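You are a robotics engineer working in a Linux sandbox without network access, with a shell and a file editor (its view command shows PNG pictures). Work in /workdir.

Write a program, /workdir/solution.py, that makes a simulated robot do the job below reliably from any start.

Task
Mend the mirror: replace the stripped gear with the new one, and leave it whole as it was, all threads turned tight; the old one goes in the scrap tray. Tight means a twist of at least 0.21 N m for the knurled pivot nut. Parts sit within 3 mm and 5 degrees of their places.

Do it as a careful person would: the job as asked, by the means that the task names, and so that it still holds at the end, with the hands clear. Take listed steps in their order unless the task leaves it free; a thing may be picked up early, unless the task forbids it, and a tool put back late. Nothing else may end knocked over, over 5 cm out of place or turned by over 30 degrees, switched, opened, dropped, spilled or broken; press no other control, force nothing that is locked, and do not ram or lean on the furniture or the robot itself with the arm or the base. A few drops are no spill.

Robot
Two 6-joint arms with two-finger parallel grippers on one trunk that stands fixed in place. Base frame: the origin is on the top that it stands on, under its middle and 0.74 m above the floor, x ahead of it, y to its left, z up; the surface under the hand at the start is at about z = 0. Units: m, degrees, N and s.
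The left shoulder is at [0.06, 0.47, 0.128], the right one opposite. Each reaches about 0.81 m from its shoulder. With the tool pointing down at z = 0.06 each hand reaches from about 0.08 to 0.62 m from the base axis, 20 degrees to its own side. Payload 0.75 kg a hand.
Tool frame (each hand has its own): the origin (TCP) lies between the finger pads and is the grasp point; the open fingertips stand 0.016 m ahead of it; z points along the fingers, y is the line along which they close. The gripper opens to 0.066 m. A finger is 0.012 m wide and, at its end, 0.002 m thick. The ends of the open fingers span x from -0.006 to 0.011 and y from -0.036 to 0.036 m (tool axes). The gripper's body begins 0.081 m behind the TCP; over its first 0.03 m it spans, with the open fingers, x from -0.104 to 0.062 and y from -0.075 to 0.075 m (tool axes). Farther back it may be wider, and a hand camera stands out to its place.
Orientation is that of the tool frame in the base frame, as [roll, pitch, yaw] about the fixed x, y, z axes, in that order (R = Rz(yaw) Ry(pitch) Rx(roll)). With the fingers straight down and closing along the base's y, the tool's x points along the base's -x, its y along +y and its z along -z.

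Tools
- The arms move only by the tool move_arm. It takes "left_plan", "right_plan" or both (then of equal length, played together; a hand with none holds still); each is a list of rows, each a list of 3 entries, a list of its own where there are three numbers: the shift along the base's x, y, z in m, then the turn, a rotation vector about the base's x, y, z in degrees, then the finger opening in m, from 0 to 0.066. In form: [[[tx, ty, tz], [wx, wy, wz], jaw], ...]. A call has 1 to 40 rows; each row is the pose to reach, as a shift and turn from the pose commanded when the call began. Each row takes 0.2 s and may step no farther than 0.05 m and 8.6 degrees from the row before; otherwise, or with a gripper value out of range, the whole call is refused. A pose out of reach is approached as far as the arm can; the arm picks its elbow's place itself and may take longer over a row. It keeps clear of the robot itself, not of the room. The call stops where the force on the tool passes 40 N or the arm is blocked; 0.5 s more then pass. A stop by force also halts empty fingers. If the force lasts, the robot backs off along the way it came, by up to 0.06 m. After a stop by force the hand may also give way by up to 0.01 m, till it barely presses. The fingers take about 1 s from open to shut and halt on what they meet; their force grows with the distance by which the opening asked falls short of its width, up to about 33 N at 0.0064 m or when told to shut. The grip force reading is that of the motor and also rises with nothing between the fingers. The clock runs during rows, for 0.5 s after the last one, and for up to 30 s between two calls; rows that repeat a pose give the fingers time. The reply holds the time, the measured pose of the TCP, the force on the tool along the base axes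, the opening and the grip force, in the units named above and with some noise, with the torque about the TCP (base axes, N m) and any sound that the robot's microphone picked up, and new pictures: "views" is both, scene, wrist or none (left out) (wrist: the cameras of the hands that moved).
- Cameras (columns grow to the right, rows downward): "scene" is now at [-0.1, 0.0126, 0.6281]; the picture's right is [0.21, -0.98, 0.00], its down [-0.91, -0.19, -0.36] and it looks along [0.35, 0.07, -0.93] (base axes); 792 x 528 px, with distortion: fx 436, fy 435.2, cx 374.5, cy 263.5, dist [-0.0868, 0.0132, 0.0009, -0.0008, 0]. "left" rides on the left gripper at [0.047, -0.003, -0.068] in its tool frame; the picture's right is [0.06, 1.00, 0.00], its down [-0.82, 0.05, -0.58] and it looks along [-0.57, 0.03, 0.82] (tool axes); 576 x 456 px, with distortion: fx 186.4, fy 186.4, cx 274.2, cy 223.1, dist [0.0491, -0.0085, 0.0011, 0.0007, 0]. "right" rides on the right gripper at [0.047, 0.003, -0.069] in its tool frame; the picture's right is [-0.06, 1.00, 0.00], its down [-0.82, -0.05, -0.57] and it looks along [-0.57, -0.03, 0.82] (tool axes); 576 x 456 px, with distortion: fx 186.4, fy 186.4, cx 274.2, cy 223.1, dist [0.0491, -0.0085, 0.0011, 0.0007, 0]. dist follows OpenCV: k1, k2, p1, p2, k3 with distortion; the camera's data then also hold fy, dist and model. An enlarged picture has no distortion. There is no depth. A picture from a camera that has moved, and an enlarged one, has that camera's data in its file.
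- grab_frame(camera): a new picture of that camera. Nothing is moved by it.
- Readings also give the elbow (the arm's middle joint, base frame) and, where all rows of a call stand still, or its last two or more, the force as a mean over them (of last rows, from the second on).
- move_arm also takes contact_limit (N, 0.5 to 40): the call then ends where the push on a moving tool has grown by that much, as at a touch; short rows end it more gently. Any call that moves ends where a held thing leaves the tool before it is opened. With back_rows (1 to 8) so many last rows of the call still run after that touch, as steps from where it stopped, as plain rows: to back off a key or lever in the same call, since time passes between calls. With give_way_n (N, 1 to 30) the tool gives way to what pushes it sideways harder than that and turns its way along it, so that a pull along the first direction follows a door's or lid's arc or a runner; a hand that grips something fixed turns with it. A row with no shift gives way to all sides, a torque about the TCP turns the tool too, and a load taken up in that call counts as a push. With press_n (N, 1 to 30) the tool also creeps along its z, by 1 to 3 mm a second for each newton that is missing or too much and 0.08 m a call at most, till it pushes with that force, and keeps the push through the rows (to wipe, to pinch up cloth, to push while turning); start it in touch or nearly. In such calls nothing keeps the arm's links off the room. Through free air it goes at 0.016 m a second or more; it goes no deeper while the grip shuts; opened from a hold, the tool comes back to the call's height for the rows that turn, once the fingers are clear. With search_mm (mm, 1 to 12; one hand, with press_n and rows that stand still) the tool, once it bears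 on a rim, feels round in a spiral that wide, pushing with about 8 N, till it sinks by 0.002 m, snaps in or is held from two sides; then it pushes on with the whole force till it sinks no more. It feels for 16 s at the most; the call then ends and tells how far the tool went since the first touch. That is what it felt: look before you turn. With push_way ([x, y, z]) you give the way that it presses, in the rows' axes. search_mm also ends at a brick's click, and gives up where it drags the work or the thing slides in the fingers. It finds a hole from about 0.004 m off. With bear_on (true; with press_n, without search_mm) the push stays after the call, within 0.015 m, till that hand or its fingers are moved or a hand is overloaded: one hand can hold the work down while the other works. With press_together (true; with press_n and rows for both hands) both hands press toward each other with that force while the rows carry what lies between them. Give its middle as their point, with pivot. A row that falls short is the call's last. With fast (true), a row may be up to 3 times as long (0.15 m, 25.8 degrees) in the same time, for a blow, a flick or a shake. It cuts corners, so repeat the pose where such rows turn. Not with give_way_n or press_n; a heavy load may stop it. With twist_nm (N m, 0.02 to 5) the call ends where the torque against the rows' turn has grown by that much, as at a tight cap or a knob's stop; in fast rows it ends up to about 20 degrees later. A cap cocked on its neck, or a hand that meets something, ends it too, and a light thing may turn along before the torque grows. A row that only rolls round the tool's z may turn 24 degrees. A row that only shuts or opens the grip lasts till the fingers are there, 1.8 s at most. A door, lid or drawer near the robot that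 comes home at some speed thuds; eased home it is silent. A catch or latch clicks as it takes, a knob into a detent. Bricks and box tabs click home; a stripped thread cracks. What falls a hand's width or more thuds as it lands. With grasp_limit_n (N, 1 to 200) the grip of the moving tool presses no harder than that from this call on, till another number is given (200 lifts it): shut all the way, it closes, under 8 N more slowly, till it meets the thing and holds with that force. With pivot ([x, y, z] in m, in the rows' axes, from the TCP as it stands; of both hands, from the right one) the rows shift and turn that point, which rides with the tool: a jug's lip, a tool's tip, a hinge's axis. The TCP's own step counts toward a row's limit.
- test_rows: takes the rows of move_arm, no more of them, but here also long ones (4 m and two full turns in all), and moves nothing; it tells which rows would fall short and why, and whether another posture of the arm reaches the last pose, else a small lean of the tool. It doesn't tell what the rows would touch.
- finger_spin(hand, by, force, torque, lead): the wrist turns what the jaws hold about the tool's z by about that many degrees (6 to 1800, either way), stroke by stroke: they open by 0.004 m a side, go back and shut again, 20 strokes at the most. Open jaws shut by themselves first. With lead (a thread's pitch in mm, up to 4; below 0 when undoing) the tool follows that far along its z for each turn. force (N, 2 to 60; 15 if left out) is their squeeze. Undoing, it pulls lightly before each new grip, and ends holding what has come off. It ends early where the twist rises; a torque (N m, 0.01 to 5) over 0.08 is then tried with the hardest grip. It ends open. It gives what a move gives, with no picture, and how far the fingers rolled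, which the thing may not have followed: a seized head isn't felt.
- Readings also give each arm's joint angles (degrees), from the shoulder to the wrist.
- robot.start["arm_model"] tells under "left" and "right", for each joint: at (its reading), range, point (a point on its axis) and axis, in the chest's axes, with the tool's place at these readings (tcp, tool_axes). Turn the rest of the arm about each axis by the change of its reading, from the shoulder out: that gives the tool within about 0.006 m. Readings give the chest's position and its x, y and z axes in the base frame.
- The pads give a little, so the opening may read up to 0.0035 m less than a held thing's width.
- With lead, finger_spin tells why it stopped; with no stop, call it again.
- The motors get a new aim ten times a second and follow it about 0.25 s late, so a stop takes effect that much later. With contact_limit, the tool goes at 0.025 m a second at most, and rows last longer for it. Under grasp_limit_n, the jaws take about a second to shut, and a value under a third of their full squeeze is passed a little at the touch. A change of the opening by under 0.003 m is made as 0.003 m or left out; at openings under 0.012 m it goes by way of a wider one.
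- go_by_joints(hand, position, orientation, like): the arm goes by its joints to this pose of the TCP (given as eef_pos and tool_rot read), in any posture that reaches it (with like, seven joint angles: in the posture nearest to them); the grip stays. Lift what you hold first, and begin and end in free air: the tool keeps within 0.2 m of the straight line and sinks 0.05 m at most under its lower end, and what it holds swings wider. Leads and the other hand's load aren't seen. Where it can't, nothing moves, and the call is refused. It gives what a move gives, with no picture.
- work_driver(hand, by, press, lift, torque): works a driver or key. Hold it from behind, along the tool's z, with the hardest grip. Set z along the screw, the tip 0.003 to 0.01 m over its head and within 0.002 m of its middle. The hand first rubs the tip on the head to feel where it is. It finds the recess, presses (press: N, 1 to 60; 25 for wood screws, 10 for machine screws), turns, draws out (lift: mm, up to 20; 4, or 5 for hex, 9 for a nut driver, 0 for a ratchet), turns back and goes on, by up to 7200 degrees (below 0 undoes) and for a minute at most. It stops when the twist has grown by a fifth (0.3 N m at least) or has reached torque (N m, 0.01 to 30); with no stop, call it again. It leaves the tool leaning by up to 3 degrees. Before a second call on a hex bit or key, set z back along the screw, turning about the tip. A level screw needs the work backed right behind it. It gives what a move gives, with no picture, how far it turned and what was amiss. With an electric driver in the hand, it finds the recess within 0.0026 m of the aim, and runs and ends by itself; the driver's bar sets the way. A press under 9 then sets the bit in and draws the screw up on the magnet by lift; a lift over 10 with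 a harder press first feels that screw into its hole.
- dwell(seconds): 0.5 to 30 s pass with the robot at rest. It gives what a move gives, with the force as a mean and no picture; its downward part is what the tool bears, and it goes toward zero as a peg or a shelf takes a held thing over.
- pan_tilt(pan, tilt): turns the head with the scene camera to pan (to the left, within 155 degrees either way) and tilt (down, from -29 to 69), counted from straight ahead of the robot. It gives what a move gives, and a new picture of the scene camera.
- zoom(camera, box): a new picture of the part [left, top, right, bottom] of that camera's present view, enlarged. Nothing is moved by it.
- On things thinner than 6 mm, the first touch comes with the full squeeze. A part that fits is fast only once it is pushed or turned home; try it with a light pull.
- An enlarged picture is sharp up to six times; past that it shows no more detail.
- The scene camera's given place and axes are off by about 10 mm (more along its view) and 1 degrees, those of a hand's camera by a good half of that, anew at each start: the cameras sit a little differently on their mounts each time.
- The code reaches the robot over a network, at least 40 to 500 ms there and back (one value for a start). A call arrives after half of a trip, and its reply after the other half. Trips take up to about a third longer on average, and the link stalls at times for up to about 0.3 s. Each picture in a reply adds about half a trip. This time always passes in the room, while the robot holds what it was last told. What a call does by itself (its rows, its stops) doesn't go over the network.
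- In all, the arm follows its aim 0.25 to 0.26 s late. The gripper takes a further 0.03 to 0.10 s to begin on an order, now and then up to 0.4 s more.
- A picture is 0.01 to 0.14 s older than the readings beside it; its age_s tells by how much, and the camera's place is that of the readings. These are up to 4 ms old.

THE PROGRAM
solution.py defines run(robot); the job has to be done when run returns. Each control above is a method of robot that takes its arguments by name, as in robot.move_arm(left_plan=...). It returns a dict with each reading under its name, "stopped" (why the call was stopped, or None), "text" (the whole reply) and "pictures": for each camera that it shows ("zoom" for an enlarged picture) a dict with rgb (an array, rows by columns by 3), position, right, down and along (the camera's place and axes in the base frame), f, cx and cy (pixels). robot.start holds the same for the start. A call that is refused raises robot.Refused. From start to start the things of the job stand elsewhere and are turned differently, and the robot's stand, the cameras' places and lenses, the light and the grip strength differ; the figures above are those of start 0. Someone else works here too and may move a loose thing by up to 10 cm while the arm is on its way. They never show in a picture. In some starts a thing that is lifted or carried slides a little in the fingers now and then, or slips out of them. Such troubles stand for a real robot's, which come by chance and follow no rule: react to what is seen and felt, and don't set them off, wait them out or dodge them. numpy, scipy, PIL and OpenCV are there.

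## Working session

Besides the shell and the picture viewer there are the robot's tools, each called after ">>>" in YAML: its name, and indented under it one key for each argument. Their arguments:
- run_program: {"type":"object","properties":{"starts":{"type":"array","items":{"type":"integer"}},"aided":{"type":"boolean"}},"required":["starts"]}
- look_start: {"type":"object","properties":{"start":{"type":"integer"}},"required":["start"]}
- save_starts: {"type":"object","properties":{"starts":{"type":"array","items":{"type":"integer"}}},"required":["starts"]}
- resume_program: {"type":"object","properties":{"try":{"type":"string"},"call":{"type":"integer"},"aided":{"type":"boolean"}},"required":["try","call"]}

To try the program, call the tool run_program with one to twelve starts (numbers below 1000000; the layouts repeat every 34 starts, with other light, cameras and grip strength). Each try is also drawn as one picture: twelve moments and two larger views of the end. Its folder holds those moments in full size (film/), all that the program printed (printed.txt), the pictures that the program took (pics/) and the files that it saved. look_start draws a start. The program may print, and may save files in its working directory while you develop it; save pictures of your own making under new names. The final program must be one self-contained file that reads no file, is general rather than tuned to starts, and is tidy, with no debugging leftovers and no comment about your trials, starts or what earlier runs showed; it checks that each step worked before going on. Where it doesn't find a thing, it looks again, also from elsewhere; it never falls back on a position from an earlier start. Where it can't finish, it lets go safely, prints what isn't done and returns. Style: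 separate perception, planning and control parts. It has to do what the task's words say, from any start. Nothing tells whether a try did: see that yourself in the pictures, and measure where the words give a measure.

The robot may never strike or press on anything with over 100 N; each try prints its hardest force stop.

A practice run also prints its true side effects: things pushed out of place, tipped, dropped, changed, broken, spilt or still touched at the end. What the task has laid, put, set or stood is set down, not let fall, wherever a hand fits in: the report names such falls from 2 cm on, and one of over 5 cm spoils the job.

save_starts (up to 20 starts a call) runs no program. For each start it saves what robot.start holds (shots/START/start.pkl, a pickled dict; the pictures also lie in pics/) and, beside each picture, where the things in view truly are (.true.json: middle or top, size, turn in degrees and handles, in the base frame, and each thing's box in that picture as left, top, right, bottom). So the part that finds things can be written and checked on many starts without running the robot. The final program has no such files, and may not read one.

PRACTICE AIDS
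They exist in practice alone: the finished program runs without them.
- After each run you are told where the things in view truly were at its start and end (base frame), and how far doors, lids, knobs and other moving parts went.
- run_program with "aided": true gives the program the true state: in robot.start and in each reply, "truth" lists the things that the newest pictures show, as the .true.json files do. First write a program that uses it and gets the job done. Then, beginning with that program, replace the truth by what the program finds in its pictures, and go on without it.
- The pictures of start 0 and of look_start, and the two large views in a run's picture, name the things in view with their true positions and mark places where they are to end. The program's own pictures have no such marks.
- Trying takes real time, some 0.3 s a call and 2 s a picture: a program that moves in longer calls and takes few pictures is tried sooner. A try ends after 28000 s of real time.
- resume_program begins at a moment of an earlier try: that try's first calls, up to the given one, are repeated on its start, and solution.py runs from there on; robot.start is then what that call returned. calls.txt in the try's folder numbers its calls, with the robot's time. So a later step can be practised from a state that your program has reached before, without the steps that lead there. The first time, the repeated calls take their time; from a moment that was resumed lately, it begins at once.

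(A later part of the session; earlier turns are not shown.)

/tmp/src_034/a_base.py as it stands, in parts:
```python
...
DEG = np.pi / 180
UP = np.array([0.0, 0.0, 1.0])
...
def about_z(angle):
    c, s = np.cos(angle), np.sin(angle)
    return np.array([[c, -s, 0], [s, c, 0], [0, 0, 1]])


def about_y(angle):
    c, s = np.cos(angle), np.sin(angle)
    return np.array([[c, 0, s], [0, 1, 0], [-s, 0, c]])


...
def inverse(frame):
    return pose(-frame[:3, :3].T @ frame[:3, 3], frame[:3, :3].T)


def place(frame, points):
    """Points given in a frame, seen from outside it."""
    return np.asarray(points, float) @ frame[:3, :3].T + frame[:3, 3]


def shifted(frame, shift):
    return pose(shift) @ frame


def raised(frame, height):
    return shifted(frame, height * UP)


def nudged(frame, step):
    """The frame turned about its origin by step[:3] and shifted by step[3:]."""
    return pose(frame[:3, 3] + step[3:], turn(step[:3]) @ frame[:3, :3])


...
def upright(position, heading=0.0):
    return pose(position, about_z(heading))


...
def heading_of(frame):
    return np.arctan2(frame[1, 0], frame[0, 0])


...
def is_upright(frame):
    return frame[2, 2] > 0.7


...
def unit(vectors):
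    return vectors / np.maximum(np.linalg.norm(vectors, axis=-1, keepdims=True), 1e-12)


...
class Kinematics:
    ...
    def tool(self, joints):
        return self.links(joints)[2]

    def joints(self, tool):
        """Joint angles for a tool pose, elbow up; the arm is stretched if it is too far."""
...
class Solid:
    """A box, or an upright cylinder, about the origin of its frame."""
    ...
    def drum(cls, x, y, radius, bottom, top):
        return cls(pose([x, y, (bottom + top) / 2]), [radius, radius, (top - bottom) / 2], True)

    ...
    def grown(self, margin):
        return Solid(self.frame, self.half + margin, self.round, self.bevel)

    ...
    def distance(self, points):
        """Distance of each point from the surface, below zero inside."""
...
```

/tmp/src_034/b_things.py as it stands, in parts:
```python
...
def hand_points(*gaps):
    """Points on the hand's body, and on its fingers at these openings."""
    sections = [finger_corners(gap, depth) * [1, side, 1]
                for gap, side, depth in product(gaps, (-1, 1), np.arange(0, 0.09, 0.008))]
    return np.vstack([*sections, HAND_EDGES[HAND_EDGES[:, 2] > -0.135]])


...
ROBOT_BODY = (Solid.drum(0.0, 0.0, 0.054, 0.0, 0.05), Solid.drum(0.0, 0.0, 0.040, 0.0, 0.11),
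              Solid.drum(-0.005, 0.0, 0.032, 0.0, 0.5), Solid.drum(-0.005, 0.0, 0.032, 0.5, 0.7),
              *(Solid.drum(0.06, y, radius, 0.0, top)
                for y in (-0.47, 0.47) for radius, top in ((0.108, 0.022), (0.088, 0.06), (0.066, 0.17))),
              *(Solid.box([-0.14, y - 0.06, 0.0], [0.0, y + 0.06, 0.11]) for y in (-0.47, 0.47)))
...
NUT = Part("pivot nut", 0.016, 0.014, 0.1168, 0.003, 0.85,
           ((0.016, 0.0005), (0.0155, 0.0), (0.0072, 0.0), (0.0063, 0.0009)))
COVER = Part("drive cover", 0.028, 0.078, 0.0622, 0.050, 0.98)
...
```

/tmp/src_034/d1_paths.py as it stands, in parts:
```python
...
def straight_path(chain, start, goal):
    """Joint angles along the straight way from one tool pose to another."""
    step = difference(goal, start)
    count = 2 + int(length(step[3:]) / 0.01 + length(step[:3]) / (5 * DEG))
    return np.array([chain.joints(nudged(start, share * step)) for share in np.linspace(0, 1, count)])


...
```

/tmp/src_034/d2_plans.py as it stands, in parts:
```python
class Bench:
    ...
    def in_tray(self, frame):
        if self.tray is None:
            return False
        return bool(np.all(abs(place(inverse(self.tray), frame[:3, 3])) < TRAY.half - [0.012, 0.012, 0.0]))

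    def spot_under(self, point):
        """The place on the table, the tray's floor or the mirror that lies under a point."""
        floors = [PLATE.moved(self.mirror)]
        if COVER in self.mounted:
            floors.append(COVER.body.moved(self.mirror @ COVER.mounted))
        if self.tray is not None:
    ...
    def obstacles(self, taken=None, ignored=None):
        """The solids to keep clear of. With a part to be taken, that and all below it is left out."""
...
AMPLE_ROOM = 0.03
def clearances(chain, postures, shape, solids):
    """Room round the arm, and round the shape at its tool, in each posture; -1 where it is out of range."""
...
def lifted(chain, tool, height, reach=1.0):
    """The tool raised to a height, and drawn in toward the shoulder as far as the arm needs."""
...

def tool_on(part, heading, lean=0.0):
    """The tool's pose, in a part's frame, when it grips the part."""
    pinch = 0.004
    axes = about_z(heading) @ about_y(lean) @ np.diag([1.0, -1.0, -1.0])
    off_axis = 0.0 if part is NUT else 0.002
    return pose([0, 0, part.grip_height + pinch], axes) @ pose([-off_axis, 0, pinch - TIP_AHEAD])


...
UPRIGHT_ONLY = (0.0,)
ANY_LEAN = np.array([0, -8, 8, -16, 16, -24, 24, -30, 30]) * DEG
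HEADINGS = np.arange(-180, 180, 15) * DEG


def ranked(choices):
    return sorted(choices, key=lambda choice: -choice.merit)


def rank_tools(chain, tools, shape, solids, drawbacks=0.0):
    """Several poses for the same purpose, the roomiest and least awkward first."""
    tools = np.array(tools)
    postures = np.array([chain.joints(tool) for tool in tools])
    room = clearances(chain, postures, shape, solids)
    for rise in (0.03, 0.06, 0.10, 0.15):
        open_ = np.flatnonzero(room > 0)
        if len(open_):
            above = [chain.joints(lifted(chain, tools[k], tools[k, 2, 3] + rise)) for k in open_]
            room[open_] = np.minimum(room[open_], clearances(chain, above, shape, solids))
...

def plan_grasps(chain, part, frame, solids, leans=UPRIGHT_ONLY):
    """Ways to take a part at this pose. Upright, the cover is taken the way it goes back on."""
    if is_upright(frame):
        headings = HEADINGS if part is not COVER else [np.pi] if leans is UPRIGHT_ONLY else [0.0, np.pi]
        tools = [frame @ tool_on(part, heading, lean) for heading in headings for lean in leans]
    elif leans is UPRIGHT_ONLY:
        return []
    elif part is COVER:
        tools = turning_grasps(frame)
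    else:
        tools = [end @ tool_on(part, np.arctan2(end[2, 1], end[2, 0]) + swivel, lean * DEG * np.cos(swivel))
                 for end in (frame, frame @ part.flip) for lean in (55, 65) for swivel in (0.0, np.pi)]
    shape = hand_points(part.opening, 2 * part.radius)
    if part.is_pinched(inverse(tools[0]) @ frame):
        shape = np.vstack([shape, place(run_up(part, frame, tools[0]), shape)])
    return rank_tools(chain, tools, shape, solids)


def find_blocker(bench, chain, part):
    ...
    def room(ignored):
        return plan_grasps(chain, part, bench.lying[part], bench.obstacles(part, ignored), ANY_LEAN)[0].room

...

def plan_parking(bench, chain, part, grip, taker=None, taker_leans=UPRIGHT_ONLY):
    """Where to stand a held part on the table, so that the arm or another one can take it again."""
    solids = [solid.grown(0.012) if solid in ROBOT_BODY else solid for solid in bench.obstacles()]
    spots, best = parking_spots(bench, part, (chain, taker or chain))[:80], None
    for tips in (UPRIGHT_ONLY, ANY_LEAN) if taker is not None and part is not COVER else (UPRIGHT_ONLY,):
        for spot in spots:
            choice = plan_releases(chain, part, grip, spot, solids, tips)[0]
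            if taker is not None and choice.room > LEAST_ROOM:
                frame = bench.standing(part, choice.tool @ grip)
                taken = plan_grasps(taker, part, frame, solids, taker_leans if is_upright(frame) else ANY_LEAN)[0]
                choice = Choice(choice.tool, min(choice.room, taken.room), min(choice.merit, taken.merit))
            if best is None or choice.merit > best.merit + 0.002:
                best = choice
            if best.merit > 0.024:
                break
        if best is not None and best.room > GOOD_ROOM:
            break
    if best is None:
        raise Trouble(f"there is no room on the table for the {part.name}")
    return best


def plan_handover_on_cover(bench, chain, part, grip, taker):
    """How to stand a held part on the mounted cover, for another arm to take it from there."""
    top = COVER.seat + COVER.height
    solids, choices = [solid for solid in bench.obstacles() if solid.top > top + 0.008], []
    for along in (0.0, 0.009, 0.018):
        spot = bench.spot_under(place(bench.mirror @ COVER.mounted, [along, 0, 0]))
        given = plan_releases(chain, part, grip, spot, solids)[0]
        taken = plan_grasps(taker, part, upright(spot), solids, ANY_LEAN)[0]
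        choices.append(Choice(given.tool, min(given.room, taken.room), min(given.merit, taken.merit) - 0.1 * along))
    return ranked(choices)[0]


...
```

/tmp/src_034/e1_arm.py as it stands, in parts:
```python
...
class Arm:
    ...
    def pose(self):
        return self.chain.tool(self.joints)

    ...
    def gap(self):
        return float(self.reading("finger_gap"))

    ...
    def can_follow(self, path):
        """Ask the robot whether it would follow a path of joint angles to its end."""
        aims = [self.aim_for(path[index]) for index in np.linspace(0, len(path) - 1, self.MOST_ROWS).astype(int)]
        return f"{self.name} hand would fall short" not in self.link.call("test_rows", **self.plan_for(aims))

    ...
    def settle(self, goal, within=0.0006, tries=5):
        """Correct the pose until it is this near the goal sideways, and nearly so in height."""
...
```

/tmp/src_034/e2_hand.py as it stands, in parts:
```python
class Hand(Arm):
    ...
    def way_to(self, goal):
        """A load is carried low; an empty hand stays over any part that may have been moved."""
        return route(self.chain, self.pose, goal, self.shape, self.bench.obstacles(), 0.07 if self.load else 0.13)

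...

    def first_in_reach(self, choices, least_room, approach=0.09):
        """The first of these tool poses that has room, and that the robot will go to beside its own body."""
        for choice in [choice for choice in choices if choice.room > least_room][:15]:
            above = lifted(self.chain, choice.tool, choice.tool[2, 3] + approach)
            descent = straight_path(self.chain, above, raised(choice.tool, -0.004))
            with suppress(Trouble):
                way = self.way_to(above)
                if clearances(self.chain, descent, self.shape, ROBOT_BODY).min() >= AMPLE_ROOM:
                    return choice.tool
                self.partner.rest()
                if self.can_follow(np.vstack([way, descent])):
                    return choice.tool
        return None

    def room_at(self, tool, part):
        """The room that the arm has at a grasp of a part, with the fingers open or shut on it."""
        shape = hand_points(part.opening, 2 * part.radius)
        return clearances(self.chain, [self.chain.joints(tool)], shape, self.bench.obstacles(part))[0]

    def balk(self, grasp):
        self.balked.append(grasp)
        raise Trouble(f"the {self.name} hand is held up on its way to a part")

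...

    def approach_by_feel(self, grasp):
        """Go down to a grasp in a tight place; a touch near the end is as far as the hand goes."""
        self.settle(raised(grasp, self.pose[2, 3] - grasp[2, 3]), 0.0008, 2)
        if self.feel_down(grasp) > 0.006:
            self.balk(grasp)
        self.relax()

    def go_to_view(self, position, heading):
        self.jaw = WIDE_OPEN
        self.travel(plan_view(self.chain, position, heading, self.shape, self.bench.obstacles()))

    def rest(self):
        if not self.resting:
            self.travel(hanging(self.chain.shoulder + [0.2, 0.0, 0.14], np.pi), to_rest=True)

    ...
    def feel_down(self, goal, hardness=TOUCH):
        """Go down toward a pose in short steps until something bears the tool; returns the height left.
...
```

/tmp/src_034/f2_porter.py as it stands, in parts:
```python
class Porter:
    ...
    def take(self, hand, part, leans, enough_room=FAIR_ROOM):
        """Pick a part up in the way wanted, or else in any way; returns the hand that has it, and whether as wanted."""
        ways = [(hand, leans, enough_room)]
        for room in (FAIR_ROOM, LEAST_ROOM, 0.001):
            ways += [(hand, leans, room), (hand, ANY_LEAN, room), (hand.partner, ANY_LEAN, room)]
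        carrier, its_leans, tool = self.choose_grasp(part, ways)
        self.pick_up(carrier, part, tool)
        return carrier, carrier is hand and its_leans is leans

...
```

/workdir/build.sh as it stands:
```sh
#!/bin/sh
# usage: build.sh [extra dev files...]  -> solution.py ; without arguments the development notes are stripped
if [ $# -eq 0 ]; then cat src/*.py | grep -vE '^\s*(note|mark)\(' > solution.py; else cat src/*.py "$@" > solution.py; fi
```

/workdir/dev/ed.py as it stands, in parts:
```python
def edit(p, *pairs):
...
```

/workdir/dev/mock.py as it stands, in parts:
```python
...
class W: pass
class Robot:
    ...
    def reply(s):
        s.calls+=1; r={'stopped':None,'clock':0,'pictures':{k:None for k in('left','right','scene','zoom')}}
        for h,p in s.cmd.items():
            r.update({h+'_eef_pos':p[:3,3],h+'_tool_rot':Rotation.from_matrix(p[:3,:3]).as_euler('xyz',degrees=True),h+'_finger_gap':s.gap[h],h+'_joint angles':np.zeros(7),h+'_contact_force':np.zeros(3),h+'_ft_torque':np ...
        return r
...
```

```bash
cd /workdir && rm -rf /tmp/src_034 && cp -r src /tmp/src_034 && grep -n "settle(" src/*.py | cut -c1-150; sed -n 90,98p runs/034_start63/notes.txt | cut -c1-150; cat dev/mock.py | head -120
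```

```text
src/e1_arm.py:176:    def settle(self, goal, within=0.0006, tries=5):
src/e2_hand.py:88:        self.settle(raised(grasp, self.pose[2, 3] - grasp[2, 3]), 0.0008, 2)
src/f2_porter.py:13:        hand.settle(raised(tool, 0.012), 0.002, 1)
src/f2_porter.py:97:            hand.settle(tool, 0.0008, 2)
src/f3_fitter.py:38:        hand.settle(tool, 0.0008, 2)
src/f3_fitter.py:58:        hand.settle(frame @ tool_on(NUT, heading_of(inverse(frame) @ hand.pose)), 0.0008, 2)
src/f3_fitter.py:119:            hand.settle(above, 0.0005, 4)
[180] find new gear 0.94/144 [ 0. -0. 15.] deg [ 0.2 -0.5  1.2] mm
[184] feel 21.3000 1.5000 7.3000
[185] feel 19.0000 0.1000 6.1000
[186] feel 16.6000 0.8000 5.2000
[187] feel 14.2000 0.4000 5.7000
[188] feel 11.9000 0.9000 7.5000
[189] feel 9.5000 1.4000 13.1000
[190] feel 7.1000 2.7000 23.0000
[190] TROUBLE the left hand is held up on its way to a part
"""kinematic mock: whole job with perception replaced by truth; finds planning dead ends. usage: mock.py k0 k1 (k<20: known layouts, else random)"""
exec(open('/workdir/dev/ld.py').read())
VERB=[False]; LOGS=[]
def note(*a,quiet=False):
    if a[0]=='TROUBLE': LOGS.append('%s: %s'%(STEP[0],a[1]))
STEP=['']
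def mark(job,name,index=0):
    STEP[0]=name; b=job.bench
    if name=='put on the drive cover' and W.stance is not None:
        r=np.random.default_rng(W.k*7+W.stance); sp=b.free_spots(); sol=b.obstacles(COVER)
        for _ in range(500):
            spot=sp[r.integers(len(sp))]; f=COVER.resting(spot,about_z(r.uniform(-np.pi,np.pi))@COVER.stances[W.stance])
            if length(spot-W.m[:3,3])<.2 and min(s.distance(place(f,COVER.points)).min() for s in sol)>.01: break
        W.parts[COVER]=f; b.lying[COVER]=f.copy(); W.info.append('stance %d at %s %.0f'%(W.stance,place(inverse(W.m),spot)[:2].round(2),np.degrees(np.arctan2(*(inverse(W.m)@f)[1::-1,[0,2,2,0,2][W.stance]]))))
def layout(k):
    if k<34: return pickle.load(open('/workdir/dev/layouts.pkl','rb'))[k]
    r=np.random.default_rng(k)
    while True:
        if r.random()<.5: m=upright([r.choice([.135,.135,.185,.115]),r.choice([0,.1,.1,.2,.05,.15,.25]),0],-np.pi/2)
        else: m=upright([r.choice([.115,.165,.215,.265]),r.choice([-.05,-.1,-.15,-.2,-.25,0]),0],np.pi/2)
        tray=m@upright([r.uniform(.25,.43),r.uniform(-.13,.13),0],r.uniform(-40,40)*DEG); gear=m@upright([r.uniform(-.27,.16),r.uniform(-.14,.14),0])
        board=m@upright([r.uniform(-.08,.09),r.uniform(.13,.29),0],np.pi/2+r.uniform(-20,20)*DEG)
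        if heading_of(m)>0: board=m@upright([r.uniform(-.08,.09),m[0,3]+r.uniform(.08,.2),0],np.pi/2+r.uniform(-20,20)*DEG)
        sol=[*ROBOT_BODY,*(s.moved(m) for s in MIRROR_BODY),*(s.moved(board) for s in BOARD)]; g=gear[:3,3]
        fl=place(tray,grid([-.065,0,.065],[-.05,0,.05],[.014]))
        if min(s.distance(g+.007*UP) for s in sol+[TRAY.moved(tray)])<.045 or min(s.distance(fl).min() for s in sol)<.01 or min(g[0],tray[0,3])<0.0: continue
        if min(s.moved(board).distance(place(m,grid([-.11,0,.1,.27],[-.06,.06],[.01,.1]))).min() for s in BOARD)<.03: continue
        if HEAD.moved(m).distance(tray[:3,3]+.1*UP)<.035: continue
        sh=Kinematics(1 if heading_of(m)<0 else -1).shoulder
        if length((m[:3,3]-sh)[:2])>.5 or length((tray[:3,3]-sh*[1,-1,1])[:2])>.45 or length((g-sh)[:2])>.5: continue
        return m,tray,gear,board
REAL=dict(spot_mirror=spot_mirror,spot_board=spot_board)
class W: pass
class Robot:
    class Refused(Exception): pass
    def __init__(s):
        s.cmd={'left':hanging([.33,.44,.3],np.pi),'right':hanging([.3,-.47,.32],np.pi)}; s.gap={'left':.066,'right':.066}; s.held={}; s.calls=0; s.worst=(1,''); s.start=s.reply(); s.rows=0
    def reply(s):
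        s.calls+=1; r={'stopped':None,'clock':0,'pictures':{k:None for k in('left','right','scene','zoom')}}
        for h,p in s.cmd.items():
            r.update({h+'_eef_pos':p[:3,3],h+'_tool_rot':Rotation.from_matrix(p[:3,:3]).as_euler('xyz',degrees=True),h+'_finger_gap':s.gap[h],h+'_joint angles':np.zeros(7),h+'_contact_force':np.zeros(3),h+'_ft_torque':np.zeros(3)})
        return r
    def __getattr__(s,n): return lambda **a:s.reply()
    def move_arm(s,**a):
        h='left' if 'left_plan' in a else 'right'; K=Kinematics(1 if h=='left' else -1); c0=s.cmd[h]; P=[]; prev=np.zeros(6)
        for t,w,j in a[h+'_plan']:
            d=np.r_[np.array(w)*DEG,t]; roll=abs(unit(turn_vector(turn(d[:3])@turn(prev[:3]).T))@c0[:3,2])>.99
            if length(d[3:]-prev[3:])>.05 or length(turn_vector(turn(d[:3])@turn(prev[:3]).T))>(24 if roll else 8.6)*DEG: raise s.Refused('row too long')
            prev=d; P.append(K.joints(nudged(c0,d))); s.rows+=1
        s.cmd[h]=tool=K.tool(P[-1])
        if length((tool-nudged(c0,d))[:3,3])>.002: LOGS.append('%s: short by %.3f'%(STEP[0],length((tool-nudged(c0,d))[:3,3])))
        if h in s.held:
            p,g=s.held[h]; W.parts[p]=tool@g
            if len(P)>4:
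                for q in P:
                    f=K.tool(q)@g; x=f[0,3]; e=x+.085 if heading_of(W.m)<0 else W.m[0,3]+.225-x; W.carry.append((p.heights(f)[0],e))
            if j>0: del s.held[h]; W.parts[p]=W.settle(p,W.parts[p]); s.gap[h]=j
        elif j==0:
            p=min(W.parts,key=lambda p:length(place(W.parts[p],(p.grip_height+.016)*UP if is_upright(W.parts[p]) else p.middle)-tool[:3,3])); g=inverse(tool)@W.parts[p]; s.held[h]=(p,g); s.gap[h]=(COVER_WALL if p.is_pinched(g) else 2*p.radius)-.001
        else: s.gap[h]=j
        sol=[*ROBOT_BODY,*(x.moved(W.m) for x in MIRROR_BODY if x in(HEAD,BRACKET,SAIL,THREAD)),*(x.moved(W.tray) for x in TRAY_WALLS),*([] if W.board is None else (x.moved(W.board) for x in BOARD))]
        P=P[::2]+P[-1:]; room=clearances(K,P,hand_points(s.gap[h]),sol).min()
        if room<s.worst[0]: s.worst=(room,STEP[0])
        if VERB[0] and room<.006:
            c=np.array([clearances(K,P,hand_points(s.gap[h]),[x]) for x in sol]); i,j=np.unravel_index(c.argmin(),c.shape); print(s.calls,STEP[0],'room %.4f'%room,'solid',i-len(ROBOT_BODY),'row',j,len(P),place(inverse(W.m),K.tool(P[j])[:3,3]),np.degrees(P[j]).round(0),s.gap[h],file=sys.stderr)
        return s.reply()
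def floor_of(p,f):
    l=inverse(W.m)@f
    if length((l-p.mounted)[:2,3])<.004 and not(p is OLD_GEAR and W.on(COVER)): return p.seat
    if W.on(COVER) and length((l-COVER.mounted)[:2,3])<.03: return .1402
    if TRAY.moved(W.tray).distance(f[:3,3]*[1,1,0]+.01*UP)<0: return .004
    return 0.
W.on=lambda p:length((inverse(W.m)@W.parts[p]-p.mounted)[:3,3])<.004
W.settle=lambda p,f:p.resting(np.r_[place(f,p.middle)[:2],floor_of(p,f)],squared(f))
is_reversed=lambda *a:False
class Shot:
    def __init__(s,*a): s.frame=np.eye(4)
    given_frame=staticmethod(lambda p:np.eye(4))
    def mask_out(s,*a): pass
    def within(s,f): s.tool=f; return s
Arm.look=lambda s,points=None:Shot(); Arm.calibrate_camera=lambda s:True; Arm.aim_for=lambda s,j,m=0:s.chain.tool(j); Arm.anchor=lambda s:(setattr(s,'aim',s.read_pose),setattr(s,'anchored',True))
zoom_box=lambda *a:None; Hand.level_by=lambda s,seen,*a:seen
spot_table_edge=lambda *a:W.m@upright([0,-.222,0],-np.pi/2); spot_mirror=lambda *a:W.m; spot_board=lambda *a:W.board; spot_tray=lambda *a:W.tray
find_mirror_from_hand=fit_mirror=lambda *a:Fit(W.m,.9,200); find_part=lambda shot,p,*a,**k:Fit(W.parts[p],.9,200); spot_likely_places=lambda shot,p,*a:[W.parts[p][:3,3]]
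fit_held=lambda shot,p,g:Fit(inverse(shot.tool)@W.parts[p],.9,200); height_on_post=lambda shot,m,p:p.seat if W.on(p) else None
def spot_bare_table(shot,solids):
    x0,x1=(-.085,.7) if heading_of(W.m)<0 else(-.4,W.m[0,3]+.225); eye=np.array([-.1,0,.628]); around=np.vstack([circle(r,0,8)[:,:3] for r in(.015,.032)]); P=(WORK_AREA[:,None]+around).reshape(-1,3)
    hid=np.any([s.grown(.012).hides(eye,P) for s in solids if s.top<.6],0).reshape(len(WORK_AREA),-1); off=((P[:,0]<x0)|(P[:,0]>x1)).reshape(len(WORK_AREA),-1)
    return np.where((off&~hid).any(1),-1,~hid.any(1))
def feel_down(s,goal,h=0):
    if s.load is None: W.info.append('FELT'); s.line_to(goal); return 0.
    f=s.pose@s.grip; d=s.load.heights(f)[0]-(.127 if s.load is NUT and floor_of(NUT,f)>.1 else floor_of(s.load,f)); s.line_to(raised(s.pose,-min(d,s.pose[2,3]-goal[2,3]))); return s.pose[2,3]-goal[2,3]
Hand.feel_down=feel_down
def unscrew(s,height,may_be_loose):
    h=s.hand; lo,hi=plan_strokes(h.chain,h.pose,s.bench.obstacles(NUT)); W.info.append('stroke %.0f'%np.degrees(hi-lo)); s.regrip_nut(hi,height,200); h.roll_to(lo)
def screw_on(s):
    h=s.hand; lo,hi=plan_strokes(h.chain,h.pose,s.bench.obstacles()); h.roll_to(hi); s.bench.mounted.append(NUT); s.regrip_nut(lo,NUT.seat,18)
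Fitter.unscrew=unscrew; Fitter.screw_on=screw_on; Fitter.press_cover=lambda s:None
def trial(k,stance=None):
    W.k,W.stance=k,stance
    W.m,W.tray,gear,W.board=layout(k); W.parts={p:W.m@p.mounted for p in(OLD_GEAR,RING,SPRING,NUT,COVER)}; W.parts[NEW_GEAR]=gear; W.info=[]; W.carry=[]; LOGS.clear()
    r=Robot(); t0=time.time(); job=Repair(r); import io,contextlib; o=io.StringIO()
    with contextlib.redirect_stdout(o): job.carry_out()
    ok=o.getvalue().startswith('The mirror'); I=inverse(W.m)
    c=np.array(W.carry); W.info.append('risk %.1f edge %.0f'%((np.maximum(c[:,0],0)/np.maximum(c[:,1],.02))[c[:,1]<.15].sum()/10,1e3*c[:,1].min()))
    print(k,'OK ' if ok else 'BAD',W.m[:2,3].round(2),'tray',(I@W.tray)[:2,3].round(2),'gear',(I@gear)[:2,3].round(2),'calls',r.calls,'rows',r.rows,'room %.0f'%(r.worst[0]*1e3),r.worst[1][:18],*W.info,'%.0fs'%(time.time()-t0),list(dict.fromkeys(LOGS)) or '',flush=True)
    return job
if __name__=='__main__':
    if sys.argv[1]=='-v': VERB[0]=sys.argv.pop(1)
    for a in sys.argv[1:]:
        a,*st=a.split('s')
        for k in(range(*map(int,a.split(':'))) if ':' in a else [int(a)]): trial(k,int(st[0]) if st else None)
```

```bash
cd /workdir && cat > /tmp/e1.py <<'E'
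exec(open('dev/ed.py').read())
edit('src/d2_plans.py',
('''def tool_on(part, heading, lean=0.0):
    """The tool's pose, in a part's frame, when it grips the part."""
    pinch = 0.004
    axes = about_z(heading) @ about_y(lean) @ np.diag([1.0, -1.0, -1.0])
    off_axis = 0.0 if part is NUT else 0.002
''','''def tool_on(part, heading, lean=0.0, off_centre=0.0):
    """The tool's pose, in a part's frame, when it grips the part."""
    pinch = 0.004
    axes = about_z(heading) @ about_y(lean) @ np.diag([1.0, -1.0, -1.0])
    off_axis = off_centre + (0.0 if part is NUT else 0.002)
'''),
('''HEADINGS = np.arange(-180, 180, 15) * DEG

''','''HEADINGS = np.arange(-180, 180, 15) * DEG


@dataclass(frozen=True, eq=False)
class Manner:
    """The freedom that a hand has in taking an upright part."""
    headings: np.ndarray
    leans: np.ndarray
    off_centre: tuple = (0.0,)


SQUARELY = Manner(HEADINGS, UPRIGHT_ONLY)
LEANING = Manner(HEADINGS, ANY_LEAN)
ANYHOW = Manner(np.arange(-180, 180, 5) * DEG, ANY_LEAN, (0.0, 0.005, -0.005))

'''),
('''def plan_grasps(chain, part, frame, solids, leans=UPRIGHT_ONLY):''','''def plan_grasps(chain, part, frame, solids, manner=SQUARELY):'''),
('''        headings = HEADINGS if part is not COVER else [np.pi] if leans is UPRIGHT_ONLY else [0.0, np.pi]
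        tools = [frame @ tool_on(part, heading, lean) for heading in headings for lean in leans]
    elif leans is UPRIGHT_ONLY:
''','''        headings = manner.headings if part is not COVER else [np.pi] if manner is SQUARELY else [0.0, np.pi]
        tools = [frame @ tool_on(part, *way) for way in product(headings, manner.leans, manner.off_centre)]
    elif manner is SQUARELY:
'''),
('bench.obstacles(part, ignored), ANY_LEAN)','bench.obstacles(part, ignored), LEANING)'),
('taker=None, taker_leans=UPRIGHT_ONLY):','taker=None, manner=SQUARELY):'),
('taker_leans if is_upright(frame) else ANY_LEAN)','manner if is_upright(frame) else LEANING)'),
('upright(spot), solids, ANY_LEAN)[0]','upright(spot), solids, LEANING)[0]'),
)
s=open('src/f2_porter.py').read()
for a,b in (('leans=UPRIGHT_ONLY','manner=SQUARELY'),('its_leans','its_manner'),('ANY_LEAN','LEANING'),('leans','manner')): s=s.replace(a,b)
open('src/f2_porter.py','w').write(s)
s=open('src/g_repair.py').read().replace('ANY_LEAN','LEANING'); open('src/g_repair.py','w').write(s)
edit('src/f2_porter.py',
('''            ways += [(hand, manner, room), (hand, LEANING, room), (hand.partner, LEANING, room)]
''','''            ways += [(hand, manner, room), (hand, LEANING, room), (hand.partner, LEANING, room), (hand, ANYHOW, room)]
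'''),
('''            hand.settle(tool, 0.0008, 2)
''','''            hand.come_to(tool)
'''))
edit('src/f3_fitter.py',
('''        hand.settle(tool, 0.0008, 2)
''','''        hand.come_to(tool)
'''),
('''hand.settle(frame @ tool_on(NUT, heading_of(inverse(frame) @ hand.pose)), 0.0008, 2)''','''hand.settle(frame @ tool_on(NUT, heading_of(inverse(frame) @ hand.pose)))'''))
edit('src/e1_arm.py',
('''    def settle(self, goal, within=0.0006, tries=5):''','''    def settle(self, goal, within=0.0008, tries=2):'''),
('''        return False

    def roll_by''','''        return False

    def come_to(self, goal):
        """Settle at a goal, and go on trying where a sticking joint has jumped well past it."""
        if not self.settle(goal):
            self.settle(goal, 0.0014, 3)

    def roll_by'''))
edit('src/e2_hand.py',
(('    def first_in_reach','    def room_at'),'''    def first_in_reach(self, choices, least_room, approach=0.09):
        """The first of these tool poses that has room, and that the robot will go to beside its own body.

        The robot is asked about a way a little lower and nearer to the shoulder, since the aims overshoot.
        """
        body = [solid.grown(0.02) for solid in ROBOT_BODY]
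        for choice in [choice for choice in choices if choice.room > least_room][:40]:
            above = lifted(self.chain, choice.tool, choice.tool[2, 3] + approach)
            overshoot = 0.003 * unit((self.chain.shoulder - above[:3, 3]) * [1, 1, 0]) - 0.004 * UP
            descent = straight_path(self.chain, shifted(above, overshoot), shifted(choice.tool, overshoot))
            with suppress(Trouble):
                way = self.way_to(above)
                if clearances(self.chain, descent, self.shape, body).min() >= AMPLE_ROOM:
                    return choice.tool
                self.partner.rest()
                if self.can_follow(np.vstack([way, descent])):
                    return choice.tool
        return None

'''),
(('    def approach_by_feel','    def go_to_view'),'''    def approach_by_feel(self, grasp):
        """Go down to a grasp in a tight place; a touch near the end is as far as the hand goes."""
        self.come_to(raised(grasp, self.pose[2, 3] - grasp[2, 3]))
        left = max(0.0, self.feel_down(grasp))
        if self.push < self.TOUCH:
            self.come_to(grasp)
        elif left < 0.006:
            self.come_to(raised(grasp, left + 0.001))
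        else:
            self.balk(grasp)

'''))
E
python /tmp/e1.py; grep -n "manner" src/f2_porter.py | cut -c1-150; cat dev/ed.py; python dev/addlay.py 034_start32 034_start33; cat /tmp/mk.sh
```

```text
23:    def choose_parking(self, hand, taker, manner, or_anywhere):
28:            choice = plan(taker and taker.chain, manner)
41:    def park(self, hand, taker=None, manner=SQUARELY, or_anywhere=False):
44:        tool = self.choose_parking(hand, taker, manner, or_anywhere)
51:        """The first of these ways, each a hand, its manner and the room wanted, to give a grasp of a part."""
53:        for hand, manner, least_room in ways:
55:            grasps = plan_grasps(hand.chain, part, bench.lying[part], bench.obstacles(part), manner)
58:                return hand, manner, tool
104:    def take(self, hand, part, manner, enough_room=FAIR_ROOM):
106:        ways = [(hand, manner, enough_room)]
108:            ways += [(hand, manner, room), (hand, LEANING, room), (hand.partner, LEANING, room), (hand, ANYHOW, room)]
109:        carrier, its_manner, tool = self.choose_grasp(part, ways)
111:        return carrier, carrier is hand and its_manner is manner
113:    def fetch(self, hand, part, manner=SQUARELY):
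117:            self.park(hand.partner, hand, manner)
125:            carrier, as_wanted = self.take(hand, part, manner, enough_room)
130:            self.park(carrier, hand, manner)
def edit(p, *pairs):
    p='/workdir/'+p; s=open(p).read()
    for a,b in pairs:
        if isinstance(a,tuple):
            i=s.index(a[0]); j=s.index(a[1],i) if a[1] else len(s); s=s[:i]+b+s[j:]
        else:
            assert a in s,(p,a); s=s.replace(a,b)
    open(p,'w').write(s)
32 (array([0.134, 0.198]), -91) (array([ 0.077, -0.177]), 63) (array([0.22 , 0.372]), 5) (array([0.384, 0.067]), 17)
33 (array([ 0.157, -0.004]), 90) (array([0.292, 0.325]), 100) (array([ 0.165, -0.317]), 7) (array([-0.131, -0.012]), -175)
cd /workdir; (OMP_NUM_THREADS=1 python3 dev/mock.py $1 > /tmp/o0.txt 2>&1 & OMP_NUM_THREADS=1 python3 dev/mock.py $2 > /tmp/o1.txt 2>&1; wait); cat /tmp/o0.txt /tmp/o1.txt | sed 's/tray.*calls/calls/' | cut -c1-190
```

```bash
cd /workdir && cat > /tmp/e2.py <<'E'
exec(open('dev/ed.py').read())
edit('dev/mock.py',
('''    def move_arm(s,**a):
''','''    def kept_out(s,h,tool):
        f=hand_points(s.gap[h]); f=f[(f[:,2]>-.05)|(abs(f[:,1])>.03)]
        return Solid.drum(.06,.47 if h=='left' else -.47,.112+W.keep,-.05,.082).distance(place(tool,f)).min()<0
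    def test_rows(s,**a):
        h='left' if 'left_plan' in a else 'right'; r=s.reply(); W.tests+=1
        if any(s.kept_out(h,nudged(s.cmd[h],np.r_[np.array(w)*DEG,t])) for t,w,j in a[h+'_plan']): r[h+' hand would fall short']='x'
        return r
    def move_arm(s,**a):
'''),
('''            prev=d; P.append(K.joints(nudged(c0,d))); s.rows+=1
''','''            if s.kept_out(h,nudged(c0,d)) and not s.kept_out(h,c0):
                s.cmd[h]=nudged(c0,prev); r=s.reply(); r[h+' hand out of reach, approached as far as the arm can']='body'; return r
            prev=d; P.append(K.joints(nudged(c0,d))); s.rows+=1
'''),
("W.k,W.stance=k,stance","W.k,W.stance,W.tests,W.keep=k,stance,0,float(__import__('os').environ.get('KEEP',0))"),
("'calls',r.calls,","'calls',r.calls,'tests',W.tests,"))
E
python /tmp/e2.py; time sh /tmp/mk.sh "0:17" "17:34"
```

```text
0 OK  [0.14 0.1 ] calls 169 tests 3 rows 963 room -0 put on the new gea stroke 220 risk 6.2 edge 85 11s 
1 OK  [0.14 0.1 ] calls 169 tests 3 rows 1001 room 0 take off the strip stroke 220 risk 2.6 edge 105 10s 
2 OK  [0.14 0.  ] calls 186 tests 6 rows 1153 room -0 put on the new gea stroke 220 risk 0.7 edge 136 43s 
3 OK  [0.14 0.1 ] calls 169 tests 3 rows 965 room -0 put on the new gea stroke 220 risk 1.9 edge 105 12s 
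4 OK  [0.14 0.1 ] calls 166 tests 0 rows 1028 room -0 put on the new gea stroke 220 risk 4.4 edge 105 14s 
5 OK  [ 0.16 -0.15] calls 170 tests 3 rows 1097 room -0 put on the new gea stroke 220 risk 10.4 edge 90 14s 
6 OK  [ 0.16 -0.1 ] calls 167 tests 1 rows 1017 room -0 put on the new gea stroke 220 risk 6.9 edge 90 11s 
7 OK  [0.14 0.1 ] calls 168 tests 2 rows 1055 room -0 put on the new gea stroke 220 risk 3.1 edge 93 20s 
8 OK  [0.14 0.1 ] calls 171 tests 5 rows 1012 room -0 put on the new gea stroke 220 risk 10.3 edge 45 25s 
9 OK  [0.14 0.1 ] calls 189 tests 9 rows 1088 room -0 put on the new gea stroke 220 risk 10.2 edge 45 35s 
10 OK  [ 0.12 -0.05] calls 170 tests 4 rows 1004 room -0 put on the new gea stroke 190 risk 3.3 edge 83 17s 
11 OK  [ 0.22 -0.15] calls 170 tests 4 rows 1021 room -0 put on the new gea stroke 220 risk 5.9 edge 85 18s 
12 OK  [0.14 0.2 ] calls 186 tests 5 rows 1072 room -0 put on the new gea stroke 220 risk 5.4 edge 65 17s 
13 OK  [0.14 0.1 ] calls 169 tests 3 rows 1011 room -0 put on the new gea stroke 220 risk 6.2 edge 85 12s 
14 OK  [ 0.16 -0.1 ] calls 185 tests 5 rows 1097 room -0 put on the new gea stroke 220 risk 7.7 edge 21 13s 
15 OK  [0.14 0.  ] calls 170 tests 4 rows 1034 room -0 put on the new gea stroke 220 risk 3.1 edge 105 10s 
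16 OK  [ 0.22 -0.15] calls 173 tests 7 rows 1002 room -0 put on the new gea stroke 220 risk 4.8 edge 85 18s 
17 OK  [ 0.16 -0.1 ] calls 173 tests 7 rows 1028 room -0 put on the new gea stroke 220 risk 4.3 edge 90 15s 
18 OK  [0.14 0.1 ] calls 190 tests 10 rows 1174 room -0 put on the new gea stroke 220 risk 7.9 edge 65 47s 
19 OK  [ 0.16 -0.25] calls 169 tests 2 rows 1081 room -0 put on the new gea stroke 220 risk 14.2 edge 50 17s 
20 OK  [0.13 0.2 ] calls 166 tests 0 rows 988 room -0 put on the new gea stroke 220 risk 3.1 edge 85 14s 
21 OK  [0.13 0.11] calls 168 tests 2 rows 995 room -0 put on the new gea stroke 220 risk 5.7 edge 85 15s 
22 OK  [0.13 0.2 ] calls 166 tests 0 rows 986 room 0 take off the strip stroke 220 risk 3.1 edge 85 14s 
23 OK  [0.15 0.11] calls 183 tests 3 rows 1140 room -0 put on the new gea stroke 220 risk 8.0 edge 85 46s 
24 OK  [ 0.16 -0.1 ] calls 169 tests 2 rows 1027 room -0 take off the strip stroke 220 risk 4.8 edge 89 17s 
25 OK  [ 0.13 -0.21] calls 166 tests 0 rows 1024 room -0 put on the new gea stroke 220 risk 12.1 edge 53 16s 
26 OK  [0.14 0.11] calls 171 tests 5 rows 1023 room -0 put on the new gea stroke 220 risk 3.7 edge 93 17s 
27 OK  [0.13 0.2 ] calls 168 tests 2 rows 977 room -0 put on the new gea stroke 220 risk 2.4 edge 85 14s 
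28 OK  [0.14 0.21] calls 188 tests 8 rows 1113 room -0 put on the new gea stroke 220 FELT risk 5.4 edge 44 28s 
29 OK  [0.14 0.21] calls 201 tests 7 rows 1232 room -0 put on the new gea stroke 220 FELT risk 18.7 edge 28 44s 
30 OK  [ 0.1  -0.15] calls 172 tests 6 rows 1004 room -0 take off the strip stroke 220 risk 10.2 edge 90 19s 
31 OK  [0.14 0.2 ] calls 184 tests 4 rows 1102 room 0 take off the strip stroke 220 risk 9.5 edge 65 18s 
32 OK  [0.13 0.2 ] calls 169 tests 3 rows 1099 room -0 put on the new gea stroke 220 risk 3.1 edge 85 14s 
33 OK  [ 0.16 -0.  ] calls 169 tests 3 rows 1031 room -0 put on the new gea stroke 220 risk 5.4 edge 56 14s 
real	6m10.558s
user	10m58.436s
sys	0m3.930s
```

```bash
cd /workdir && python dev/mock.py -v 0 2>&1 | cut -c1-170 | head; KEEP=0.006 sh /tmp/mk.sh "28 5 12" "29 32 19"
```

```text
69 take off the stripped gear room -0.0000 solid 2 row 1 3 [ 0.002 -0.     0.089] [-79.   9. 106.   0.  65.  11.] 0.057999999999999996
70 take off the stripped gear room -0.0000 solid 2 row 0 2 [ 0.002 -0.     0.089] [-79.   9. 106.   0.  65.  11.] 0.039
88 put on the new gear room -0.0000 solid 2 row 3 5 [0.002 0.    0.089] [-79.   9. 106.   0.  65.  11.] 0.039
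89 put on the new gear room -0.0000 solid 2 row 0 2 [0.002 0.    0.089] [-79.   9. 106.   0.  65.  11.] 0.039
90 put on the new gear room -0.0000 solid 2 row 0 2 [0.002 0.    0.089] [-79.   9. 106.   0.  65.  11.] 0.057999999999999996
91 put on the new gear room 0.0037 solid 2 row 0 6 [0.0019 0.     0.0927] [-79.   9. 105.   0.  66.  11.] 0.057999999999999996
165 lay the stripped gear in the scrap tray room 0.0053 solid 5 row 0 2 [0.2676 0.1205 0.025 ] [ 57.  13. 115.   0.  52.  27.] 0.049
166 lay the stripped gear in the scrap tray room 0.0054 solid 5 row 0 5 [0.2676 0.1205 0.0281] [ 57.  12. 115.   0.  53.  27.] 0.049
0 OK  [0.14 0.1 ] tray [0.26 0.09] gear [-0.15 -0.06] calls 169 tests 3 rows 963 room -0 put on the new gea stroke 220 risk 6.2 edge 85 11s 
28 OK  [0.14 0.21] calls 209 tests 27 rows 1132 room -0 take off the strip stroke 220 FELT risk 5.5 edge 44 34s ['put on the new gear: no hand can get at the new gear']
5 OK  [ 0.16 -0.15] calls 170 tests 3 rows 1097 room -0 put on the new gea stroke 220 risk 10.4 edge 90 14s 
12 OK  [0.14 0.2 ] calls 186 tests 5 rows 1072 room -0 put on the new gea stroke 220 risk 5.4 edge 65 17s 
29 OK  [0.14 0.21] calls 201 tests 7 rows 1232 room -0 put on the new gea stroke 220 FELT risk 18.7 edge 28 49s 
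32 OK  [0.13 0.2 ] calls 169 tests 3 rows 1099 room -0 put on the new gea stroke 220 risk 3.1 edge 85 15s 
19 OK  [ 0.16 -0.25] calls 169 tests 2 rows 1081 room -0 put on the new gea stroke 220 risk 14.2 edge 50 17s 
```

```bash
cd /workdir && ./build.sh dev/rec.py && python -c "import solution"
```

```text
(no output)
```

>>> run_program:
  starts: [29,97,96,131,130,165,164,66]

```text
start 29: the program ran to its end; ended at 717 s after 500 calls; force stops 0; side effects: none; picture: runs/037_start29/film.png
truly, at the start (base frame, m): new gear middle [0.034, 0.33, 0.008], turned 11.0 degrees; drive cover middle [0.135, 0.185, 0.101], turned -90.0 degrees; scrap top [0.017, -0.163, 0.004], turned -80.0 degrees; leaflet middle [0.355, 0.103, 0.133], turned -103.0 degrees
truly, at the end (base frame, m): new gear middle [0.135, 0.2, 0.076], turned -77.0 degrees; thrust ring middle [0.135, 0.199, 0.088], turned -105.0 degrees; knurled pivot nut middle [0.135, 0.2, 0.124], turned -172.0 degrees; drive cover middle [0.135, 0.185, 0.101], turned -90.0 degrees; stripped gear middle [0.016, -0.161, 0.012], turned -136.0 degrees; scrap top [0.017, -0.163, 0.004], turned -80.0 degrees; leaflet middle [0.355, 0.103, 0.133], turned -103.0 degrees
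put on the new gear [182] TROUBLE the left hand is held up on its way to a part
put on the new gear [190] TROUBLE the new gear is not where it was
The mirror is mended, and the stripped gear lies in the scrap tray.

start 97: the program ran to its end; ended at 858 s after 552 calls; force stops 0; side effects: none; picture: runs/037_start97/film.png
truly, at the start (base frame, m): new gear middle [0.034, 0.33, 0.008], turned 11.0 degrees; drive cover middle [0.135, 0.185, 0.101], turned -90.0 degrees; scrap top [0.017, -0.163, 0.004], turned -80.0 degrees; leaflet middle [0.355, 0.103, 0.133], turned -103.0 degrees
truly, at the end (base frame, m): new gear middle [0.135, 0.2, 0.076], turned 25.0 degrees; drive cover middle [0.135, 0.185, 0.101], turned -90.0 degrees; stripped gear middle [0.02, -0.162, 0.012], turned -158.0 degrees; scrap top [0.017, -0.163, 0.004], turned -80.0 degrees; leaflet middle [0.355, 0.103, 0.133], turned -103.0 degrees
The mirror is mended, and the stripped gear lies in the scrap tray.

start 96: the program ran to its end; ended at 730 s after 535 calls; force stops 0; side effects: none; picture: runs/037_start96/film.png
truly, at the start (base frame, m): new gear middle [0.099, 0.347, 0.008], turned -139.0 degrees; drive cover middle [0.135, 0.185, 0.101], turned -90.0 degrees; scrap top [0.073, -0.218, 0.004], turned -60.0 degrees; leaflet middle [0.39, 0.318, 0.133], turned -101.0 degrees
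truly, at the end (base frame, m): drive cover middle [0.135, 0.185, 0.101], turned -90.0 degrees; stripped gear middle [0.069, -0.222, 0.012], turned -109.0 degrees; scrap top [0.073, -0.218, 0.004], turned -60.0 degrees; leaflet middle [0.39, 0.318, 0.133], turned -101.0 degrees; scrap tray middle [0.073, -0.218, 0.014], turned -60.0 degrees
put on the new gear [193] TROUBLE the hand has no room at the new gear
The mirror is mended, and the stripped gear lies in the scrap tray.

start 131: the program ran to its end; ended at 764 s after 541 calls; force stops 0; side effects: none; picture: runs/037_start131/film.png
truly, at the start (base frame, m): new gear middle [0.034, 0.33, 0.008], turned 11.0 degrees; drive cover middle [0.135, 0.185, 0.101], turned -90.0 degrees; scrap top [0.017, -0.163, 0.004], turned -80.0 degrees; leaflet middle [0.355, 0.103, 0.133], turned -103.0 degrees
truly, at the end (base frame, m): drive cover middle [0.135, 0.185, 0.101], turned -90.0 degrees; stripped gear middle [0.014, -0.162, 0.012], turned -1.0 degrees; scrap top [0.017, -0.163, 0.004], turned -80.0 degrees; leaflet middle [0.355, 0.099, 0.133], turned -103.0 degrees
The mirror is mended, and the stripped gear lies in the scrap tray.

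start 130: the program ran to its end; ended at 889 s after 565 calls; force stops 0; side effects: none; picture: runs/037_start130/film.png
truly, at the start (base frame, m): new gear middle [0.099, 0.347, 0.008], turned -139.0 degrees; drive cover middle [0.135, 0.185, 0.101], turned -90.0 degrees; scrap top [0.073, -0.218, 0.004], turned -60.0 degrees; leaflet middle [0.39, 0.318, 0.133], turned -101.0 degrees
truly, at the end (base frame, m): new gear middle [0.135, 0.2, 0.076], turned -153.0 degrees; thrust ring middle [0.134, 0.2, 0.088], turned -91.0 degrees; pivot spring middle [0.135, 0.201, 0.105], turned -93.0 degrees; knurled pivot nut middle [0.135, 0.2, 0.124], turned -78.0 degrees; drive cover middle [0.135, 0.185, 0.101], turned -90.0 degrees; stripped gear middle [0.07, -0.219, 0.012], turned -105.0 degrees; scrap top [0.073, -0.218, 0.004], turned -60.0 degrees; leaflet middle [0.39, 0.318, 0.133], turned -101.0 degrees; scrap tray middle [0.073, -0.218, 0.014], turned -60.0 degrees
put on the new gear [192] TROUBLE no hand can get at the new gear
put on the new gear [200] TROUBLE the hand has no room at the new gear
The mirror is mended, and the stripped gear lies in the scrap tray.

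start 165: the program ran to its end; ended at 878 s after 620 calls; force stops 0; side effects: none; picture: runs/037_start165/film.png
truly, at the start (base frame, m): new gear middle [0.034, 0.33, 0.008], turned 11.0 degrees; drive cover middle [0.135, 0.185, 0.101], turned -90.0 degrees; scrap top [0.017, -0.163, 0.004], turned -80.0 degrees; leaflet middle [0.355, 0.103, 0.133], turned -103.0 degrees
truly, at the end (base frame, m): new gear middle [0.135, 0.2, 0.076], turned 42.0 degrees; thrust ring middle [0.135, 0.199, 0.088], turned -105.0 degrees; pivot spring middle [0.135, 0.201, 0.105], turned -77.0 degrees; knurled pivot nut middle [0.135, 0.2, 0.124], turned 111.0 degrees; drive cover middle [0.135, 0.185, 0.101], turned -90.0 degrees; stripped gear middle [0.02, -0.158, 0.012], turned 34.0 degrees; scrap top [0.017, -0.163, 0.004], turned -80.0 degrees; leaflet middle [0.355, 0.103, 0.133], turned -103.0 degrees
put on the new gear [209] TROUBLE no hand can get at the new gear
put on the new gear [246] TROUBLE the new gear slipped from the fingers
The mirror is mended, and the stripped gear lies in the scrap tray.

start 164: the program ran to its end; ended at 804 s after 546 calls; force stops 0; side effects: none; picture: runs/037_start164/film.png
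truly, at the start (base frame, m): new gear middle [0.099, 0.347, 0.008], turned -139.0 degrees; drive cover middle [0.135, 0.185, 0.101], turned -90.0 degrees; scrap top [0.073, -0.218, 0.004], turned -60.0 degrees; leaflet middle [0.39, 0.318, 0.133], turned -101.0 degrees
truly, at the end (base frame, m): new gear middle [0.135, 0.2, 0.076], turned 162.0 degrees; thrust ring middle [0.135, 0.2, 0.088], turned -91.0 degrees; pivot spring middle [0.135, 0.2, 0.105], turned 87.0 degrees; knurled pivot nut middle [0.135, 0.2, 0.124], turned 163.0 degrees; drive cover middle [0.135, 0.185, 0.101], turned -90.0 degrees; stripped gear middle [0.068, -0.218, 0.012], turned -109.0 degrees; scrap top [0.073, -0.218, 0.004], turned -60.0 degrees; leaflet middle [0.39, 0.318, 0.133], turned -101.0 degrees; scrap tray middle [0.073, -0.218, 0.014], turned -60.0 degrees
put on the new gear [181] TROUBLE no hand can get at the new gear
lay the stripped gear in the scrap tray [510] TROUBLE the stripped gear is not where it was
The mirror is mended, and the stripped gear lies in the scrap tray.

start 66: the program ran to its end; ended at 749 s after 487 calls; force stops 0; side effects: none; picture: runs/037_start66/film.png
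truly, at the start (base frame, m): new gear middle [0.22, 0.371, 0.008], turned 16.0 degrees; drive cover middle [0.135, 0.185, 0.101], turned -90.0 degrees; scrap top [0.083, -0.19, 0.004], turned -116.0 degrees; leaflet middle [0.477, 0.092, 0.133], turned -71.0 degrees
truly, at the end (base frame, m): new gear middle [0.135, 0.2, 0.076], turned -95.0 degrees; drive cover middle [0.135, 0.185, 0.101], turned -90.0 degrees; stripped gear middle [0.084, -0.195, 0.012], turned 58.0 degrees; scrap top [0.083, -0.19, 0.004], turned -116.0 degrees; scrap tray middle [0.083, -0.19, 0.014], turned -116.0 degrees
The mirror is mended, and the stripped gear lies in the scrap tray.
```

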